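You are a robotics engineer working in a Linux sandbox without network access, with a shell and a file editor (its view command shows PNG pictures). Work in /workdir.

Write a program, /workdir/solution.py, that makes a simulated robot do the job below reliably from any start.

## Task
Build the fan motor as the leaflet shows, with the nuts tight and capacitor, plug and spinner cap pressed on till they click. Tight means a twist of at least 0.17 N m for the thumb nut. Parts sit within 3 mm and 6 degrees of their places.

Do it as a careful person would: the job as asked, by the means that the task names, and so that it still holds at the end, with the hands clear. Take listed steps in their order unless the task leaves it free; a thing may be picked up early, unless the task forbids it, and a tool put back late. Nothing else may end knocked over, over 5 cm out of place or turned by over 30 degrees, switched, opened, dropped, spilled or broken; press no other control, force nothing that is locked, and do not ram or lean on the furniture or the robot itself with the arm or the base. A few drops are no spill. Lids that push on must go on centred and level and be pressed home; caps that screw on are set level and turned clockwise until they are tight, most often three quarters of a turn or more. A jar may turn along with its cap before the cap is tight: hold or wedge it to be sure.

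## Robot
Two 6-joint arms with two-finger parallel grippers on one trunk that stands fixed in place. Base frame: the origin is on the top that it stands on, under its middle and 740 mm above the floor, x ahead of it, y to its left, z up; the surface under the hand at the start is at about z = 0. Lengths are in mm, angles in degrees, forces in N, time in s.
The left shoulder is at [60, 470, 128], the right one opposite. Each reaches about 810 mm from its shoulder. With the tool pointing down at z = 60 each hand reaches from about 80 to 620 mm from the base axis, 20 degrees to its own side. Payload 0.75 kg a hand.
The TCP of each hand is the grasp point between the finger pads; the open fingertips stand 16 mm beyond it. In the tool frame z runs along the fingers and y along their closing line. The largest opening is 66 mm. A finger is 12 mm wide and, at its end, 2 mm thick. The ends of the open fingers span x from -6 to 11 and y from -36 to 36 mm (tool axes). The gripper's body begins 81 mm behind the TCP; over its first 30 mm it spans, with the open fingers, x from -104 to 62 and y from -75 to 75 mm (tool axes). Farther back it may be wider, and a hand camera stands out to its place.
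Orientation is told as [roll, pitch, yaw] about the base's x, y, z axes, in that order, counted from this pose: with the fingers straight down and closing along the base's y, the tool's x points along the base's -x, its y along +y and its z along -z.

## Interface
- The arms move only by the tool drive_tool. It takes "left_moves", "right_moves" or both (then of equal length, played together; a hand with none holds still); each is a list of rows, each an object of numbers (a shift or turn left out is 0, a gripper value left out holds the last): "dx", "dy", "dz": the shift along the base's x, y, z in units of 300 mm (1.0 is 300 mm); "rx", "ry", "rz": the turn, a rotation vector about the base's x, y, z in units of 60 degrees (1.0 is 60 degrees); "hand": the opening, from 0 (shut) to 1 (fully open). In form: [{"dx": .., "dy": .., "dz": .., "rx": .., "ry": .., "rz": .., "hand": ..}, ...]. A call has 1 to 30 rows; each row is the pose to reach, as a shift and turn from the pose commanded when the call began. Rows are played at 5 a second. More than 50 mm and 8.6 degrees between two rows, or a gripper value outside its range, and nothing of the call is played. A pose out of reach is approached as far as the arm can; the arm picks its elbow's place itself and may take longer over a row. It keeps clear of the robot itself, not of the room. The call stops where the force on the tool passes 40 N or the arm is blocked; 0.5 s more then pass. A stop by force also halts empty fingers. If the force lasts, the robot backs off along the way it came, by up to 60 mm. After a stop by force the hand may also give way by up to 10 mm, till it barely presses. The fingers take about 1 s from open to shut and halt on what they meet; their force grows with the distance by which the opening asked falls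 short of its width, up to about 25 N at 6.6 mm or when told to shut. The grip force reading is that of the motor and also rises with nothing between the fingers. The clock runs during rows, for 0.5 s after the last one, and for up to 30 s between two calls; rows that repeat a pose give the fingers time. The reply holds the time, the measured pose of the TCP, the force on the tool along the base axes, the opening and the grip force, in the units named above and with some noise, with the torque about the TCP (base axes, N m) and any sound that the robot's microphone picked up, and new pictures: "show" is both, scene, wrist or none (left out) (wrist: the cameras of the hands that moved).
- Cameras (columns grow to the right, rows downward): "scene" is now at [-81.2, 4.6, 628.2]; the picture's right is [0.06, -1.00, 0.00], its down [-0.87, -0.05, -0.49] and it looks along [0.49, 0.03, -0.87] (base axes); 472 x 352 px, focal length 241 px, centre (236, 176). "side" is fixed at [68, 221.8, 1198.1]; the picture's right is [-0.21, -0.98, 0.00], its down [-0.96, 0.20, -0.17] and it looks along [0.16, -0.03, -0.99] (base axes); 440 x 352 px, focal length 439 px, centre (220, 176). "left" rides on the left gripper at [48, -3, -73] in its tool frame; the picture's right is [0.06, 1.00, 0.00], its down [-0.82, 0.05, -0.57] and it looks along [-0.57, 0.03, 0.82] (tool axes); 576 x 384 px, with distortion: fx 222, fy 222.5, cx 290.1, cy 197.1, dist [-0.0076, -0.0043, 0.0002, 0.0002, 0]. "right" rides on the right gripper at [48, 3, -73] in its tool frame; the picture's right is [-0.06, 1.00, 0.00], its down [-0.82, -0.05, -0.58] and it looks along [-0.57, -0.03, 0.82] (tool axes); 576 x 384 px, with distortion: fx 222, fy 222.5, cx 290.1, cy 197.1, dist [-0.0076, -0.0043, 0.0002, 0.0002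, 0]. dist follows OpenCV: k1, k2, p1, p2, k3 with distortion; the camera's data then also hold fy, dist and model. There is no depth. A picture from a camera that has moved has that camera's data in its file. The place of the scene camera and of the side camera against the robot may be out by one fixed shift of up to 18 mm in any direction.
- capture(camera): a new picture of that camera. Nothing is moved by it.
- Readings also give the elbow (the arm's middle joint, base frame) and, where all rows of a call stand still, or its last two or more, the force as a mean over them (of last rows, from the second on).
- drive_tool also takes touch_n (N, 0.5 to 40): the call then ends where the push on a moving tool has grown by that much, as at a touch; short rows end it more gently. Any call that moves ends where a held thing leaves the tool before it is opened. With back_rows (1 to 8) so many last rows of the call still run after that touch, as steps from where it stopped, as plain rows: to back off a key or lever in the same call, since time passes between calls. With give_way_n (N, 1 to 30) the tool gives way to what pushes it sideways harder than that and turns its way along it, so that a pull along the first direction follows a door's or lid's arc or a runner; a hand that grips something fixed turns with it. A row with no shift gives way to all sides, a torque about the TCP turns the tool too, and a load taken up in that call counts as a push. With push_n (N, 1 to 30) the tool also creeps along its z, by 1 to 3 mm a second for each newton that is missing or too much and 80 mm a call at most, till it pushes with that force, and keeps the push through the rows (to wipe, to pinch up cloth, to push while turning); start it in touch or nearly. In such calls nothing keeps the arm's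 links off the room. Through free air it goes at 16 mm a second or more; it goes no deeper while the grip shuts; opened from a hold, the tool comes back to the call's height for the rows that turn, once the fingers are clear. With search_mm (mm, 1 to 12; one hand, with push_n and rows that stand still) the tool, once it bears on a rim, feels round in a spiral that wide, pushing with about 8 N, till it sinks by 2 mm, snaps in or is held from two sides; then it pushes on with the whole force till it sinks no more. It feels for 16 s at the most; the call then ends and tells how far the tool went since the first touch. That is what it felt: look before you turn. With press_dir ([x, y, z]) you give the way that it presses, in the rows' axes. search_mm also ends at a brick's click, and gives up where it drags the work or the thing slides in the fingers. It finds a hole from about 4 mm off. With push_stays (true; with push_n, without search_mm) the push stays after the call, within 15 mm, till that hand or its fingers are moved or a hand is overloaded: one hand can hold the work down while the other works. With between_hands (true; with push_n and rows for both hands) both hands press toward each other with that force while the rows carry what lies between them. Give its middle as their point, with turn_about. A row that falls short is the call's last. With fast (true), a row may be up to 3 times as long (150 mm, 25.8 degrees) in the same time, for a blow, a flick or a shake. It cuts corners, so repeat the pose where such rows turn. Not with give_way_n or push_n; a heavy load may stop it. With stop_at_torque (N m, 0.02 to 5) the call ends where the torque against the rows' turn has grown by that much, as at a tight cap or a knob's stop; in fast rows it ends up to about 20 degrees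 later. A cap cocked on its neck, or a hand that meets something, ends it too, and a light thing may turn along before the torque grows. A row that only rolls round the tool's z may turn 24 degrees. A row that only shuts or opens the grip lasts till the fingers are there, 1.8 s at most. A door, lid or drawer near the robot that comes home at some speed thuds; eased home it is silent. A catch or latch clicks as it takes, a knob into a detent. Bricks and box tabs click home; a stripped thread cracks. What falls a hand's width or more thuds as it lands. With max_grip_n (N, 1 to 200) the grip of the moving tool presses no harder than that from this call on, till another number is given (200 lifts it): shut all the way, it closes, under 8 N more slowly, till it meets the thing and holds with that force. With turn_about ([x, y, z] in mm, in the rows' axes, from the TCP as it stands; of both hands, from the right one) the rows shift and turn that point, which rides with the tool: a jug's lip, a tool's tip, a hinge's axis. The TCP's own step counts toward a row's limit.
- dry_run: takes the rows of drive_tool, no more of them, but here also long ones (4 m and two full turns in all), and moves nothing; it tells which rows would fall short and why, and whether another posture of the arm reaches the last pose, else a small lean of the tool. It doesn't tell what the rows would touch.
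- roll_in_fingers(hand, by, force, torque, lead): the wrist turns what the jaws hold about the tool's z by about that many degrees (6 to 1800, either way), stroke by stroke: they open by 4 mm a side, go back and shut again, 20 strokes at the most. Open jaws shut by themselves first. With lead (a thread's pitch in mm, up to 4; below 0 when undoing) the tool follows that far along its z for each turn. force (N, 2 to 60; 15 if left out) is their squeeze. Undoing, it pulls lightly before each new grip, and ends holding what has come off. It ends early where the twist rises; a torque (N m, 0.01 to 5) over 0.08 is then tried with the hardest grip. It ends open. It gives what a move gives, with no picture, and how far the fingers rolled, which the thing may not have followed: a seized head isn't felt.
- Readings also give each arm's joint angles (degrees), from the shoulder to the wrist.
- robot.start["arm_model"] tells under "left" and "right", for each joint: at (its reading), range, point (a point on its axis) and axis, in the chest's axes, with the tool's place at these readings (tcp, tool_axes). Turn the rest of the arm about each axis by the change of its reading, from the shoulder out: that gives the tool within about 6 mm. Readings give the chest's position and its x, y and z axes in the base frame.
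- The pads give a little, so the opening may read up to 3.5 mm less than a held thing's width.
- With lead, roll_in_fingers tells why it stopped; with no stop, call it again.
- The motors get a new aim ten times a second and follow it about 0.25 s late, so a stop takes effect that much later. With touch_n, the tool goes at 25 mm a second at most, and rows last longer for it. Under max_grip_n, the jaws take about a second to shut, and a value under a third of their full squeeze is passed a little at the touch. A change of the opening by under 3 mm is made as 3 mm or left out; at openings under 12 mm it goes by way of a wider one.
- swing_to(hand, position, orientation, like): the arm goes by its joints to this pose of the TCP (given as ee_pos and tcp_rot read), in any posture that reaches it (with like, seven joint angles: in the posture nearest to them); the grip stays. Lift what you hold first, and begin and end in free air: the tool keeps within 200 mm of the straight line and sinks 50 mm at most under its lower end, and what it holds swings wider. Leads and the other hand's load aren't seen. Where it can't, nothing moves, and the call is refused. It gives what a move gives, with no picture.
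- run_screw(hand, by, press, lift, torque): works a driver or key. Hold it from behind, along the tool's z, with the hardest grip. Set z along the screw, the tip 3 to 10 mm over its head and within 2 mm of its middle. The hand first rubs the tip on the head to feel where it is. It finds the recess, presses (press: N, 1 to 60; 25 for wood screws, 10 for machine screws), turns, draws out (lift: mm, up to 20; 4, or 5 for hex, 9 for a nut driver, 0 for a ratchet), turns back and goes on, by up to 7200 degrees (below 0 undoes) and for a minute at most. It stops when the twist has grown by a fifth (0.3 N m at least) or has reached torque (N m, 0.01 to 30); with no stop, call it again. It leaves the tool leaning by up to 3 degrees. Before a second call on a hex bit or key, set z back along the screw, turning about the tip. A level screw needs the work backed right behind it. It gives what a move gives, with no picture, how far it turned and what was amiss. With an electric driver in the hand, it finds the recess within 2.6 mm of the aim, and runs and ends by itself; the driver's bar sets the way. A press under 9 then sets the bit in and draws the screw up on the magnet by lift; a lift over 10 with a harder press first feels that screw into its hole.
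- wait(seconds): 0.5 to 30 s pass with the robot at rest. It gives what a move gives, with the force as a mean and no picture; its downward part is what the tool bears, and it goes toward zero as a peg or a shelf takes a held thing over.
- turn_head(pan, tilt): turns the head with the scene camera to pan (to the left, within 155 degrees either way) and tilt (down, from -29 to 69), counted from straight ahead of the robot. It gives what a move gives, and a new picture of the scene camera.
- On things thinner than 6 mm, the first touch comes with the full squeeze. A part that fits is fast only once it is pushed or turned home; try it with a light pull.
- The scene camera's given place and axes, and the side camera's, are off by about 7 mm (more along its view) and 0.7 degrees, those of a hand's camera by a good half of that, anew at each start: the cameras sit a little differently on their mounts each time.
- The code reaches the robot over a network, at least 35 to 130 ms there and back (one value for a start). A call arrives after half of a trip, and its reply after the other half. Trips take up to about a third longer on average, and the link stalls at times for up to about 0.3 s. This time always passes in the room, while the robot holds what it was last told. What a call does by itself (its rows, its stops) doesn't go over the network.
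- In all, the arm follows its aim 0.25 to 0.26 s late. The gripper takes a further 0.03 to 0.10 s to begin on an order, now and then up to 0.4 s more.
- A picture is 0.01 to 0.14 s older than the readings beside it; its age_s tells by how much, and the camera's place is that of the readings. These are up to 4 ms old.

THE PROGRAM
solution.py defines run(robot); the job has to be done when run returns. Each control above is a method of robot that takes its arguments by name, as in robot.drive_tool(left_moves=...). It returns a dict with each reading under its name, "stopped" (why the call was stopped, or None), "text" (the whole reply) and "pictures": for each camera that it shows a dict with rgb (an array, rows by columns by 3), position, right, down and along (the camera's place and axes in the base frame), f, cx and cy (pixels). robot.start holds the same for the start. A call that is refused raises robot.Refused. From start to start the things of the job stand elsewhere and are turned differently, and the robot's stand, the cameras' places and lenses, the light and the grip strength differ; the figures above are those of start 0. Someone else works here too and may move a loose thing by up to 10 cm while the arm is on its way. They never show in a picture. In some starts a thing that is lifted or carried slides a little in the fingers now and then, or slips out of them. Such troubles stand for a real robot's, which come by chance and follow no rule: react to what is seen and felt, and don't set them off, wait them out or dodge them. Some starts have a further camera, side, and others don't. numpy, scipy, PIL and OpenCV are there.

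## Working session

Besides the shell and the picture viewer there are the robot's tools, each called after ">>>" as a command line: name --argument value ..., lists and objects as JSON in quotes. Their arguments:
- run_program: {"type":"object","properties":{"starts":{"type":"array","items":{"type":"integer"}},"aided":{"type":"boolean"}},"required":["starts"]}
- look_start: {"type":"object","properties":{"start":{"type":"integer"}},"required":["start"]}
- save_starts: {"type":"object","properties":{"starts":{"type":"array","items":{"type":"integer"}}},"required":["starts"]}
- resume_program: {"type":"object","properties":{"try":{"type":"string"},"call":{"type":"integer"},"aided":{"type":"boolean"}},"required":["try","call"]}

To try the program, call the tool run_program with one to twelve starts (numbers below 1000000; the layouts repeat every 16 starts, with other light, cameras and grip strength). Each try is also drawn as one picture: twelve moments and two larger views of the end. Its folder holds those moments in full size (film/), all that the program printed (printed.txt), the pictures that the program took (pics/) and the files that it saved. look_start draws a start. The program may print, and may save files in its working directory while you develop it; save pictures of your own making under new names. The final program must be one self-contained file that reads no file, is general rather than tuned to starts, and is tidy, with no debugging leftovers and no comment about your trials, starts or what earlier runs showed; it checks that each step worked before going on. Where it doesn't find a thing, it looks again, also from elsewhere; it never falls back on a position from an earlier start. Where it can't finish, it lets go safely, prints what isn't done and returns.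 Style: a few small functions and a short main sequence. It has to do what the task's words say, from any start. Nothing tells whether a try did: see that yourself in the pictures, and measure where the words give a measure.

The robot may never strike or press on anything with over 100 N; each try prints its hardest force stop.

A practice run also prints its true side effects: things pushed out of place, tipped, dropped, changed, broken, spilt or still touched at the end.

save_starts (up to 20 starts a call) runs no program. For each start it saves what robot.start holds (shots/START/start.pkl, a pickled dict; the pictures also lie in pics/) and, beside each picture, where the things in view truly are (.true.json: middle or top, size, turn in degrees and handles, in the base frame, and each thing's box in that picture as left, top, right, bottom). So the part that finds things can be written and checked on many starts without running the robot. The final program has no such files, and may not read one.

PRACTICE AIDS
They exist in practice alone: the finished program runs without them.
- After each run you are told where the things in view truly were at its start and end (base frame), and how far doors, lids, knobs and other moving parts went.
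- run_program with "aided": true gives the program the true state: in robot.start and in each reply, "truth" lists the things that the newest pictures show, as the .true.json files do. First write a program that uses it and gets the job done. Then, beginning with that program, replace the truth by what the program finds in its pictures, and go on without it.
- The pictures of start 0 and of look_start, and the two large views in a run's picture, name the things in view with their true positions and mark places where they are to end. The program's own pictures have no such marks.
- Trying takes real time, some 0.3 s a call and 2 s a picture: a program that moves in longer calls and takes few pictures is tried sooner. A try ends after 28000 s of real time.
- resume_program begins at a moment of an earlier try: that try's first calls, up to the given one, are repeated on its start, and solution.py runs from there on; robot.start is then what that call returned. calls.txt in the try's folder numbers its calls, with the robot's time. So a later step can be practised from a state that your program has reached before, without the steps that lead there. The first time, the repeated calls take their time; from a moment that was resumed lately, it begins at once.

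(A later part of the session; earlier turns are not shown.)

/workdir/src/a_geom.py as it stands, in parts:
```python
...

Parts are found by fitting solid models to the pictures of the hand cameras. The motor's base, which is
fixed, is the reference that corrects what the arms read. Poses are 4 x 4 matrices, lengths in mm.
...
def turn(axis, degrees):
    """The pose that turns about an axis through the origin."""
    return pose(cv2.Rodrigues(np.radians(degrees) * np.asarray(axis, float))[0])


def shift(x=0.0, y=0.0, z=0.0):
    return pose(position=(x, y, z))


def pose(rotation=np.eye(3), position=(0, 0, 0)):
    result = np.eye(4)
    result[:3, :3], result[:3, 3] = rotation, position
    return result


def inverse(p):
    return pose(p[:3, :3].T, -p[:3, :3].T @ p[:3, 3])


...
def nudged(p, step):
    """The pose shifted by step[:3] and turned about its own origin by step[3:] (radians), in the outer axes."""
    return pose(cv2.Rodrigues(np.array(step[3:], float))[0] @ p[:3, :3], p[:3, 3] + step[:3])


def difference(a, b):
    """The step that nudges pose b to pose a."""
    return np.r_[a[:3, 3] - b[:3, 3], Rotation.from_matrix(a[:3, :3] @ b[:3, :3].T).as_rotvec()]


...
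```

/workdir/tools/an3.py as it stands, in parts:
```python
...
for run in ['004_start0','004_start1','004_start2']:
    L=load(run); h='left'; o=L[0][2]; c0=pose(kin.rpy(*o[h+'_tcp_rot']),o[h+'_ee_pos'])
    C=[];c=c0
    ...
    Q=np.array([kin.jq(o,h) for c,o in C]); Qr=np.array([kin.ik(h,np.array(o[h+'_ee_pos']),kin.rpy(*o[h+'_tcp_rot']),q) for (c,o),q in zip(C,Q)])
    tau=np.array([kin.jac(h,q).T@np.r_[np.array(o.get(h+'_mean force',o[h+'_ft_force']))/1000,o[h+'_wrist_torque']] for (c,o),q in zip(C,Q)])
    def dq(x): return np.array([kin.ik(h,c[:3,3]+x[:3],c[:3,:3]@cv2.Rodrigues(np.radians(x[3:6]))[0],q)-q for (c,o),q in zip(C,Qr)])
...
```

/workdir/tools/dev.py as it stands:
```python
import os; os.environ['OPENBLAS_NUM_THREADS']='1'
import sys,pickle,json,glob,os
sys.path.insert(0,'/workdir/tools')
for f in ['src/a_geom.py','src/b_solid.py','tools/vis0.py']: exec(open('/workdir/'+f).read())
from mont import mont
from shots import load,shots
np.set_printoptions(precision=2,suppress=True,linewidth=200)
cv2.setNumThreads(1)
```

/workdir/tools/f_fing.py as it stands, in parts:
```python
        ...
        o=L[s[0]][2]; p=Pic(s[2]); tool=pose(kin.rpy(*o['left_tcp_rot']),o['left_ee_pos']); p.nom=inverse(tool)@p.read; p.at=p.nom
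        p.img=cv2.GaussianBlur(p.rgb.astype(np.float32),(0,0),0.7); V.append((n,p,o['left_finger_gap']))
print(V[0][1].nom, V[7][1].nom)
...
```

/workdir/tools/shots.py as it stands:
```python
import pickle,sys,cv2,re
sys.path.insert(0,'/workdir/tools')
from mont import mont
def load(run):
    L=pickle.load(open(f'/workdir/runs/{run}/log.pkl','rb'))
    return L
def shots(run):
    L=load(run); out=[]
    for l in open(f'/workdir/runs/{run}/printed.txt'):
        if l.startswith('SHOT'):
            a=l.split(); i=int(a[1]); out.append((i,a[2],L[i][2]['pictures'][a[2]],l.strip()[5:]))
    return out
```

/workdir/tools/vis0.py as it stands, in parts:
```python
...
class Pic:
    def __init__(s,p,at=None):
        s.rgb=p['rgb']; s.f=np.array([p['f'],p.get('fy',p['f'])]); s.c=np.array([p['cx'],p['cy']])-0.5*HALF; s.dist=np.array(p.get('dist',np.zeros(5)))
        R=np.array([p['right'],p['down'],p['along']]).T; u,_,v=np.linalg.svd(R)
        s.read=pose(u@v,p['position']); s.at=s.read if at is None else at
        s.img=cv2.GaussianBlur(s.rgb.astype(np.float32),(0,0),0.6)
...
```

```bash
cd /workdir && cat > src/d_arm.py <<'E'


# ---------------------------------------------------------------- arms

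UPPER_ARM, FOREARM, WRIST_TO_TCP = np.array([59.55, 0, 300]), 300.0, 199.7
JOINT_RANGES = np.array([(-170, 170), (-100, 67), (16, 174), (-150, 150), (10, 123), (-172, 172)])
PLAY = np.array([0.25, 0.95, 0.45, 0.25, 0.27, 0.25])
FINGERS_DOWN = pose(np.diag([-1.0, 1, -1]))


def read_pose(reply, side):
    angles = Rotation.from_euler('xyz', reply[side + '_tcp_rot'], degrees=True)
    return pose(angles.as_matrix(), reply[side + '_ee_pos']) @ FINGERS_DOWN


def camera_pose(picture):
    u, _, v = np.linalg.svd(np.transpose([picture['right'], picture['down'], picture['along']]))
    return pose(u @ v, picture['position'])


class Arm:
    """One arm. Friction lets each joint trail its command by up to PLAY degrees, so the commands lead by as much."""

    def __init__(self, robot, side):
        self.robot, self.side, self.sign = robot, side, 1 if side == 'left' else -1
        self.shoulder = np.add(robot.start['arm_model'][side]['point'][1], robot.start['chest position']).round()
        self.offsets, self.slack = np.zeros(6), np.zeros(6)
        self.note(robot.start)
        self.mount = inverse(self.tool) @ camera_pose(robot.start['pictures'][side])

    def note(self, reply):
        self.reply = reply
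        self.joints = self.solve(read_pose(reply, self.side))[0] + self.offsets
        self.gap = reply[self.side + '_finger_gap']
        self.force = np.array(reply.get(self.side + '_mean force', reply[self.side + '_ft_force']))

    @property
    def tool(self):
        return self.chain(self.joints)[0]

    def chain(self, joints):
        """The tool's pose at these joint angles, and a point and a direction of each joint's axis."""
        axes = (-self.sign * Z, Y, Y, -self.sign * X, Y, -self.sign * X)
        links = (0 * X, UPPER_ARM, FOREARM * X, 0 * X, 0 * X, WRIST_TO_TCP * X)
        frame, points, directions = shift(*self.shoulder), [], []
        for angle, axis, link in zip(joints - np.array([0, 0, 90, 0, 0, 0]), axes, links):
            points.append(frame[:3, 3])
            directions.append(frame[:3, :3] @ axis)
            frame = frame @ turn(axis, angle) @ shift(*link)
        return frame @ turn(Y, 90), np.array(points), np.array(directions)

    def solve(self, tools):
        """The joint angles for one tool pose or a stack of them, and whether each is within reach."""
        x, y, z = np.moveaxis(tools[..., :3, 3] - WRIST_TO_TCP * tools[..., :3, 2] - self.shoulder, -1, 0)
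        upper, kink = np.linalg.norm(UPPER_ARM), np.arctan2(UPPER_ARM[0], UPPER_ARM[2])
        bend = np.arccos(np.clip((x * x + y * y + z * z - upper ** 2 - FOREARM ** 2) / (2 * upper * FOREARM), -1, 1))
        lean = np.arctan2(np.hypot(x, y), z) - np.arctan2(FOREARM * np.sin(bend), upper + FOREARM * np.cos(bend))
        heading = np.arctan2(y, x)
        forearm = Rotation.from_euler('yz', np.stack([lean + bend - np.pi / 2, heading], -1).reshape(-1, 2))
        m = np.swapaxes(forearm.as_matrix(), 1, 2).reshape(tools[..., :3, :3].shape) @ tools[..., :3, :3]
        joints = np.degrees(np.stack([
            -self.sign * heading, lean - kink, bend + kink, -self.sign * np.arctan2(m[..., 1, 2], -m[..., 2, 2]),
            np.arccos(m[..., 0, 2].clip(-1, 1)), -self.sign * np.arctan2(m[..., 0, 1], -m[..., 0, 0])], -1))
        return joints, np.all((joints > JOINT_RANGES[:, 0]) & (joints < JOINT_RANGES[:, 1]), axis=-1)

    def way(self, goal, start=None):
        """Joint angles along the straight line to a tool pose; the wrist rolls the way that its range allows."""
        start = self.joints if start is None else start
        end, origin = self.solve(goal)[0], self.chain(start)[0][:3, 3]
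        count = int(max(np.linalg.norm(goal[:3, 3] - origin) / 30, np.abs(end - start).max() / 8)) + 1
        tools = np.array([pose(self.chain(start + (end - start) * s)[0][:3, :3], origin + (goal[:3, 3] - origin) * s)
                          for s in np.arange(1, count + 1) / count])
        joints = self.solve(tools)[0]
        joints[:, 5] = np.unwrap(np.r_[start[5], joints[:, 5]], period=360)[1:]
        return list(joints)

    def commands(self, path):
        """The joint commands that take the joints along a path."""
        result, last, lead = [self.joints + self.slack], self.joints, np.zeros(6)
        for joints in path:
            moving = np.abs(joints - last) > 0.04
            turned = np.where(moving, np.sign(joints - last) * PLAY, lead)
            if np.any(np.abs(turned - lead) > PLAY / 2) and np.abs(joints - last).max() > 1:
                result.append(last + turned)
            last, lead = np.where(moving, joints, last), turned
            result.append(joints + lead)
        return result

    def drive(self, path, speed=230, hold=0, opening=None, pressing=False, **options):
        """Takes the joints along a path at so many mm a second; returns the reply of the last call."""
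        commands = self.commands(path)
        steps = [commands[0]]
        for a, b in zip(commands, commands[1:]):
            gone = difference(self.chain(a)[0], self.chain(b)[0])
            count = int(max(np.linalg.norm(gone[:3]) / (speed / 5), np.degrees(np.linalg.norm(gone[3:])) / 8.3)) + 1
            steps += [a + (b - a) * k / count for k in range(1, count + 1)]
        steps += steps[-1:] * hold
        show = options.pop('show', 'none')
        for first in range(0, len(steps) - 1, 20):
            poses = [self.chain(q - self.offsets)[0] for q in steps[first:first + 21]]
            rows = [dict(zip(('dx', 'dy', 'dz', 'rx', 'ry', 'rz'),
                             (difference(p, poses[0]) / np.repeat([300, np.pi / 3], 3)).tolist())) for p in poses[1:]]
            if opening is not None:
                rows = [dict(row, hand=min(opening / 66, 1)) for row in rows]
            reply = self.robot.drive_tool(**{self.side + '_moves': rows}, **options,
                                          show=show if first + 21 >= len(steps) else 'none')
            self.note(reply)
            if reply['stopped']:
                break
        self.slack = steps[-1] - self.joints
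        if reply['stopped'] or not pressing:
            self.slack = self.slack.clip(-PLAY, PLAY)
        return reply

    def move(self, *goals, **options):
        """Straight lines through these tool poses."""
        path = []
        for goal in goals:
            path += self.way(goal, path[-1] if path else None)
        return self.drive(path, **options)
E
cat > tools/devlog.py <<'E'


# ---- dev only
import pickle as _pickle, time as _time, traceback as _tb
class Logged:
    def __init__(s, robot):
        s.r = robot; s.start = robot.start; s.Refused = robot.Refused; s.f = open('log.pkl', 'wb'); s.n = 0; s.dump('start', {}, robot.start)
    def dump(s, name, kw, o):
        o = dict(o); o['pictures'] = {k: {a: b for a, b in v.items() if a != 'rgb'} for k, v in o.get('pictures', {}).items()}
        _pickle.dump((name, kw, o), s.f); s.f.flush()
    def __getattr__(s, name):
        def call(**kw):
            o = getattr(s.r, name)(**kw); s.n += 1; s.dump(name, kw, o); return o
        return call
_LOG = open('dev.txt', 'w') if not globals().get('OFFLINE') else None
def log(*a):
    print(*a, file=_LOG, flush=True)
np.set_printoptions(precision=2, suppress=True, linewidth=220)
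DEG = np.array([1, 1, 1, 57.2958, 57.2958, 57.2958])
E
cat > tools/fake.py <<'E'
# crude kinematic stand-in for catching programming errors
from dev import *
class Refused(Exception): pass
class Fake:
    Refused=Refused
    def __init__(s,start=0):
        s.start=pickle.load(open(f'/workdir/shots/{start}/start.pkl','rb')); s.o=dict(s.start); s.t=0; s.n=0; s.pics=0
        s.c={h:read_pose(s.start,h) for h in ('left','right')}; s.arms={h:Arm(s,h) for h in s.c}
    def out(s,show=None):
        s.n+=1
        for h,c in s.c.items():
            s.o[h+'_ee_pos']=c[:3,3].tolist(); s.o[h+'_tcp_rot']=Rotation.from_matrix((c@FINGERS_DOWN)[:3,:3]).as_euler('xyz',degrees=True).tolist()
        s.o['time_s']=s.t; s.o['stopped']=None; s.pics+=show not in (None,'none'); return dict(s.o)
    def drive_tool(s,show=None,**kw):
        for h in s.c:
            rows=kw.get(h+'_moves')
            if rows is None: continue
            assert 1<=len(rows)<=30; last=c0=s.c[h]
            for r in rows:
                p=nudged(c0,np.array([r.get(k,0) for k in ('dx','dy','dz','rx','ry','rz')])*np.repeat([300,np.pi/3],3)); d=difference(p,last); last=p
                assert np.linalg.norm(d[:3])<=50 and np.degrees(np.linalg.norm(d[3:]))<=8.6,d
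                q,ok=s.arms[h].solve(p)
                if not ok: print('call',s.n,h,'out of reach',p[:3,3],q)
                if 'hand' in r: s.o[h+'_finger_gap']=66*r['hand']
            s.c[h]=last; s.t+=len(rows)*.2+.5
        return s.out(show)
    def swing_to(s,hand,position,orientation,**k):
        s.c[hand]=read_pose({hand+'_ee_pos':position,hand+'_tcp_rot':orientation},hand); return s.out()
    def __getattr__(s,name): return lambda **k:s.out('x' if name=='capture' else None)
E
sed -i "s#'src/b_solid.py','tools/vis0.py'#'src/b_solid.py','src/d_arm.py','tools/vis0.py'#" tools/dev.py
cat > tools/t1.py <<'E'
from fake import *
import kin
r=Fake(0)
for h in ('left','right'):
    a=Arm(r,h); print(a.joints,r.start[h+'_joint angles'],difference(a.tool,read_pose(r.start,h))); print(a.mount)
    q=np.array([30,10,80,20,70,-130.]); print(a.solve(a.chain(q)[0]), a.solve(np.array([a.chain(q)[0]]*2))[0].shape, kin.chain(h,q)[0],a.chain(q)[0][:3,3])
E
python3 tools/t1.py
```

```text
[ 52.7   23.72  50.92   0.01 106.    52.6 ] [52.7, 23.7, 0.0, 50.9, 0.0, 106.1, 52.6] [-0. -0. -0. -0. -0. -0.]
[[  0.06  -0.82  -0.57  47.5 ]
 [  1.     0.05   0.04  -3.15]
 [ -0.    -0.57   0.82 -72.9 ]
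 [  0.     0.     0.     1.  ]]
(array([  30.,   10.,   80.,   20.,   70., -130.]), np.True_) (2, 6) [443.15 174.67 236.68] [442.77 174.9  236.76]
[ 49.87   7.51  66.24   0.06 106.95  49.79] [49.9, 7.6, 0.0, 66.2, 0.0, 107.0, 49.7] [ 0.  0.  0.  0. -0.  0.]
[[ -0.06  -0.82  -0.57  47.04]
 [  1.    -0.05  -0.03   3.04]
 [ -0.    -0.58   0.82 -73.52]
 [  0.     0.     0.     1.  ]]
(array([  30.,   10.,   80.,   20.,   70., -130.]), np.True_) (2, 6) [ 443.15 -174.67  236.68] [ 442.77 -174.9   236.76]
```

```bash
cd /workdir && cat > exp/e4.py <<'E'
def hand_pose(p, yaw=0, tilt=0): return shift(*p) @ turn(Z, yaw) @ turn(Y, -tilt) @ FINGERS_DOWN
def run(robot):
    r = Logged(robot); L, R = Arm(r, 'left'), Arm(r, 'right'); rng = np.random.default_rng(1)
    def err(a, g, tag): log(r.n, tag, 't', a.reply['time_s'], 'err', difference(a.tool, g) * DEG, 'dq', a.joints - a.solve(g)[0], 'slack', a.slack, 'F', a.force, a.reply['stopped'])
    for a, p, yaw in ((R, [250, -350, 250], 30), (L, [280, 130, 200], -50), (L, [280, 200, 230], 60)):
        o = r.swing_to(hand=a.side, position=p, orientation=[0, 0, yaw]); a.note(o); a.slack = (a.solve(hand_pose(p, yaw))[0] - a.joints); err(a, hand_pose(p, yaw), 'swing'); log(o['text'][:150])
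        a.slack = a.slack.clip(-PLAY, PLAY)
    # precision
    home = np.array([290, 130, 170.])
    for k in range(24):
        size = (30, 8, 2)[k % 3]
        g = hand_pose(home + rng.uniform(-1, 1, 3) * size, -50) if k % 3 == 0 else nudged(g, np.r_[rng.uniform(-1, 1, 3) * size, 0, 0, 0])
        L.move(g, hold=k % 2); err(L, g, f'move{size}')
        if k % 4 == 0:
            L.note(r.wait(seconds=2)); err(L, g, ' wait')
        if k % 4 == 1:
            L.move(g); err(L, g, ' again')
        if k % 4 >= 2:
            for it in range(2):
                T, P, A = L.chain(L.joints); J = np.cross(A, T[:3, 3] - P).T[:2, 3:5]
                q = L.joints.copy(); q[3:5] += np.degrees(np.linalg.solve(J, (g - T)[:2, 3])); L.drive([q]); err(L, g, ' wrist')
            q = L.joints.copy(); q[1] += 0.4; L.drive([q]); err(L, g, ' shoulder')
    for k in range(3):
        g = hand_pose(home + [10 * k, 0, 50], -50); L.move(g); err(L, g, 'above')
        for d in (20, 10, 5, 5, 5, 5):
            g = shift(z=-d) @ g; L.move(g, speed=(230, 60, 25)[k]); err(L, g, f' down{d}')
    # push on the table
    things = np.array([t['centre'][:2] for t in robot.start.get('truth', []) if 'centre' in t] + [[300, 130]]) if 'truth' in robot.start else np.array([[300, 130]])
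    spots = np.array([(x, y) for x in range(230, 440, 10) for y in range(330, 470, 10)]); s = spots[np.linalg.norm(spots[:, None] - things, axis=2).min(1).argmax()]; log('spot', s)
    L.move(hand_pose([*s, 200], -90), hand_pose([*s, 45], -90), opening=0, show='wrist'); g = hand_pose([*s, -5], -90)
    for tn in (2, 5):
        L.move(g, touch_n=tn); err(L, g, f'touch{tn}'); log(L.reply['text'][:200])
        o = r.drive_tool(left_moves=[{}] * 3); L.note(o); err(L, g, ' still')
        for k in range(3):
            L.note(r.drive_tool(left_moves=[{'dz': 2 / 300}] * 3)); err(L, g, ' up2')
        L.slack = L.slack.clip(-PLAY, PLAY); L.move(hand_pose([*s, 45], -90)); err(L, hand_pose([*s, 45], -90), ' back')
    for z in list(range(30, -8, -3)):
        g = hand_pose([*s, z], -90); L.move(g, pressing=True, hold=2, show='wrist' if z in (24, 6, -6) else 'none'); err(L, g, f'press{z}')
    for d in ([3, 0, 0], [3, 0, 0], [3, 0, 0], [0, 3, 0], [0, 3, 0], [0, 3, 0]):
        L.note(r.drive_tool(left_moves=[dict(dx=d[0] / 300, dy=d[1] / 300)] * 3)); err(L, g, f' side{d}')
    L.move(hand_pose([*s, 30], -90)); err(L, hand_pose([*s, 30], -90), ' back')
    for pn in (3, 10, 25):
        L.note(r.drive_tool(left_moves=[{}] * 10, push_n=pn)); err(L, g, f'push{pn}'); log(L.reply['text'][:200])
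        L.note(r.wait(seconds=1)); err(L, g, ' wait')
    L.slack = np.zeros(6); L.move(hand_pose([*s, 30], -90)); err(L, hand_pose([*s, 30], -90), ' back')
    L.move(hand_pose([*s, 30], -90)); err(L, hand_pose([*s, 30], -90), ' back')
    L.note(r.drive_tool(left_moves=[{}] * 3, push_n=10, search_mm=3)); err(L, g, 'search'); log(L.reply['text'][:300])
    L.move(hand_pose([*s, 220], -90), opening=66)
    # hand shape
    c = [250, 60, 200]
    L.move(hand_pose(c, -90)); R.move(hand_pose([250, -90, 190], 90, 50))
    for yaw, gap in ((-90, 66), (-90, 20), (-45, 20), (0, 20), (0, 66), (45, 20), (90, 20), (-180, 20)):
        L.move(hand_pose(c, yaw), opening=gap, hold=3); r.capture(camera='right'); log('SHOT', r.n, yaw, gap)
    L.move(hand_pose([250, 120, 150], -180)); r.capture(camera='right'); log('SHOT', r.n)
    L.move(hand_pose([250, 120, 150], -90)); r.capture(camera='right'); log('SHOT', r.n)
E
cat > exp/e5.py <<'E'
def hand_pose(p, yaw=0, tilt=0): return shift(*p) @ turn(Z, yaw) @ turn(Y, -tilt) @ FINGERS_DOWN
def run(robot):
    r = Logged(robot); L, R = Arm(r, 'left'), Arm(r, 'right')
    def shot(a, p, yaw, tilt, **k):
        g = hand_pose(p, yaw, tilt); assert a.solve(g)[1], (p, a.solve(g)); a.move(g, show='wrist', hold=1, **k); log('SHOT', r.n, a.side, p, yaw, tilt, a.reply['stopped'])
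    R.move(hand_pose([250, -350, 250], 30))
    for v in (([160, 170, 230], 0, -10), ([300, 170, 230], 0, -5), ([410, 200, 220], 0, 5), ([300, 40, 200], 0, 5), ([160, 20, 210], 0, 0),
              ([250, 100, 210], -90, 10), ([300, 230, 200], -90, 20), ([300, 80, 200], 90, 0), ([380, 170, 200], 170 - 360, 0), ([330, 230, 200], -45, 25), ([330, 470, 230], 0, -5), ([260, 340, 230], 0, -5)):
        shot(L, *v)
    for g in (33, 8): L.move(L.tool, opening=g, hold=4, show='wrist'); log('SHOT', r.n, 'left', g)
    L.move(hand_pose([250, 400, 260], -30), opening=66)
    for v in (([160, -200, 230], 0, -10), ([300, -200, 230], 0, -5), ([410, -220, 220], 0, 5), ([300, -40, 200], 0, 5), ([160, -20, 210], 0, 0),
              ([280, 0, 200], 90, 15), ([290, 60, 190], 80, 30), ([230, 30, 190], 45, 25), ([330, -30, 190], 130, 15), ([240, -30, 190], -60, 0), ([300, -200, 200], -90, 0)):
        shot(R, *v)
    for g in (33, 8): R.move(R.tool, opening=g, hold=4, show='wrist'); log('SHOT', r.n, 'right', g)
E
cat > tools/mk.sh <<'E'
#!/bin/bash
# usage: mk.sh exp/e4.py src files...
cd /workdir; e=$1; shift; cat "$@" tools/devlog.py $e > solution.py
E
chmod +x tools/mk.sh; cat > tools/dry.py <<'E'
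from fake import *
os.makedirs('/tmp/dry',exist_ok=True); src=open('/workdir/solution.py').read(); os.chdir('/tmp/dry'); G={}; exec(compile(src,'solution.py','exec'),G); r=Fake(int(sys.argv[1]) if len(sys.argv)>1 else 0); G['run'](r); print('calls',r.n,'pics',r.pics,'t',r.t)
E
for e in e5 e4; do tools/mk.sh exp/$e.py src/a_geom.py src/d_arm.py; python3 tools/dry.py 2>&1 | tail -12; done
```

```text
calls 32 pics 27 t 83.4
calls 164 pics 14 t 171.39999999999992
```

>>> run_program --starts '[0,1]' --aided true

```text
start 0: the program ran to its end; ended at 233 s after 163 calls; force stops 4, the hardest at 51 N; side effects: none; picture: runs/005_start0/film.png
truly, at the start (base frame, mm): motor bearing middle [335.0, -163.0, 17.0], turned -141.0 degrees; stator yoke middle [187.0, 283.0, 13.0], turned 146.0 degrees; red wound pole middle [444.0, 149.0, 26.0], turned -32.0 degrees; yellow wound pole middle [318.0, -324.0, 26.0], turned -176.0 degrees; red wound pole middle [172.0, -84.0, 26.0], turned -23.0 degrees; yellow wound pole middle [159.0, 16.0, 26.0], turned 40.0 degrees; rotor middle [487.0, -215.0, 71.0], turned 118.0 degrees; brass spacer middle [252.0, 72.0, 17.0], turned 73.0 degrees; motor bearing middle [415.0, 72.0, 5.0], turned 11.0 degrees; front end shield middle [401.0, 283.0, 19.0], turned 63.0 degrees; drive collar middle [480.0, -298.0, 5.0], turned -21.0 degrees; fan impeller middle [407.0, 558.0, 13.0], turned 11.0 degrees; thumb nut middle [171.0, 77.0, 8.0], turned 36.0 degrees; thumb nut middle [249.0, 137.0, 18.0], turned 157.0 degrees; thumb nut middle [138.0, 135.0, 8.0], turned -25.0 degrees; thumb nut middle [203.0, 134.0, 8.0], turned 96.0 degrees
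truly, at the end (base frame, mm): motor bearing middle [335.0, -163.0, 17.0], turned -141.0 degrees; stator yoke middle [187.0, 283.0, 13.0], turned 146.0 degrees; red wound pole middle [444.0, 149.0, 26.0], turned -32.0 degrees; yellow wound pole middle [318.0, -324.0, 26.0], turned -176.0 degrees; red wound pole middle [172.0, -84.0, 26.0], turned -23.0 degrees; yellow wound pole middle [159.0, 16.0, 26.0], turned 40.0 degrees; rotor middle [487.0, -215.0, 71.0], turned 118.0 degrees; brass spacer middle [252.0, 72.0, 17.0], turned 73.0 degrees; motor bearing middle [415.0, 72.0, 5.0], turned 11.0 degrees; front end shield middle [401.0, 283.0, 19.0], turned 63.0 degrees; drive collar middle [480.0, -298.0, 5.0], turned -21.0 degrees; fan impeller middle [407.0, 558.0, 13.0], turned 11.0 degrees; thumb nut middle [171.0, 77.0, 8.0], turned 36.0 degrees; thumb nut middle [249.0, 137.0, 18.0], turned 157.0 degrees; thumb nut middle [138.0, 135.0, 8.0], turned -25.0 degrees; thumb nut middle [203.0, 134.0, 8.0], turned 96.0 degrees

start 1: the program ran to its end; ended at 232 s after 163 calls; force stops 2, the hardest at 58 N; side effects: none; picture: runs/005_start1/film.png
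truly, at the start (base frame, mm): motor bearing middle [453.0, 52.0, 5.0], turned -93.0 degrees; stator yoke middle [159.0, 297.0, 13.0], turned -92.0 degrees; red wound pole middle [313.0, -189.0, 38.0], turned -152.0 degrees; yellow wound pole middle [450.0, -309.0, 26.0], turned 37.0 degrees; red wound pole middle [240.0, -20.0, 38.0], turned 100.0 degrees; yellow wound pole middle [162.0, -23.0, 26.0], turned 40.0 degrees; rotor middle [280.0, -322.0, 71.0], turned 124.0 degrees; brass spacer middle [381.0, -109.0, 19.0], turned 175.0 degrees; motor bearing middle [407.0, 155.0, 10.0], turned -31.0 degrees; front end shield middle [401.0, 288.0, 19.0], turned 72.0 degrees; drive collar middle [332.0, 17.0, 5.0], turned -173.0 degrees; fan impeller middle [341.0, 508.0, 13.0], turned -12.0 degrees; thumb nut middle [463.0, -95.0, 8.0], turned 78.0 degrees; thumb nut middle [160.0, 125.0, 8.0], turned 56.0 degrees; thumb nut middle [186.0, -175.0, 8.0], turned -20.0 degrees; thumb nut middle [163.0, -247.0, 8.0], turned -37.0 degrees
truly, at the end (base frame, mm): motor bearing middle [453.0, 52.0, 5.0], turned -93.0 degrees; stator yoke middle [159.0, 297.0, 13.0], turned -92.0 degrees; red wound pole middle [313.0, -189.0, 38.0], turned -152.0 degrees; yellow wound pole middle [450.0, -309.0, 26.0], turned 37.0 degrees; red wound pole middle [240.0, -20.0, 38.0], turned 100.0 degrees; yellow wound pole middle [162.0, -23.0, 26.0], turned 40.0 degrees; rotor middle [280.0, -322.0, 71.0], turned 124.0 degrees; motor bearing middle [407.0, 155.0, 10.0], turned -31.0 degrees; front end shield middle [401.0, 288.0, 19.0], turned 72.0 degrees; drive collar middle [332.0, 17.0, 5.0], turned -173.0 degrees; fan impeller middle [341.0, 508.0, 13.0], turned -12.0 degrees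; thumb nut middle [463.0, -95.0, 8.0], turned 78.0 degrees; thumb nut middle [160.0, 125.0, 8.0], turned 56.0 degrees; thumb nut middle [186.0, -175.0, 8.0], turned -20.0 degrees; thumb nut middle [163.0, -247.0, 8.0], turned -37.0 degrees; fan capacitor middle [384.0, -304.0, 8.0], turned -89.0 degrees
```

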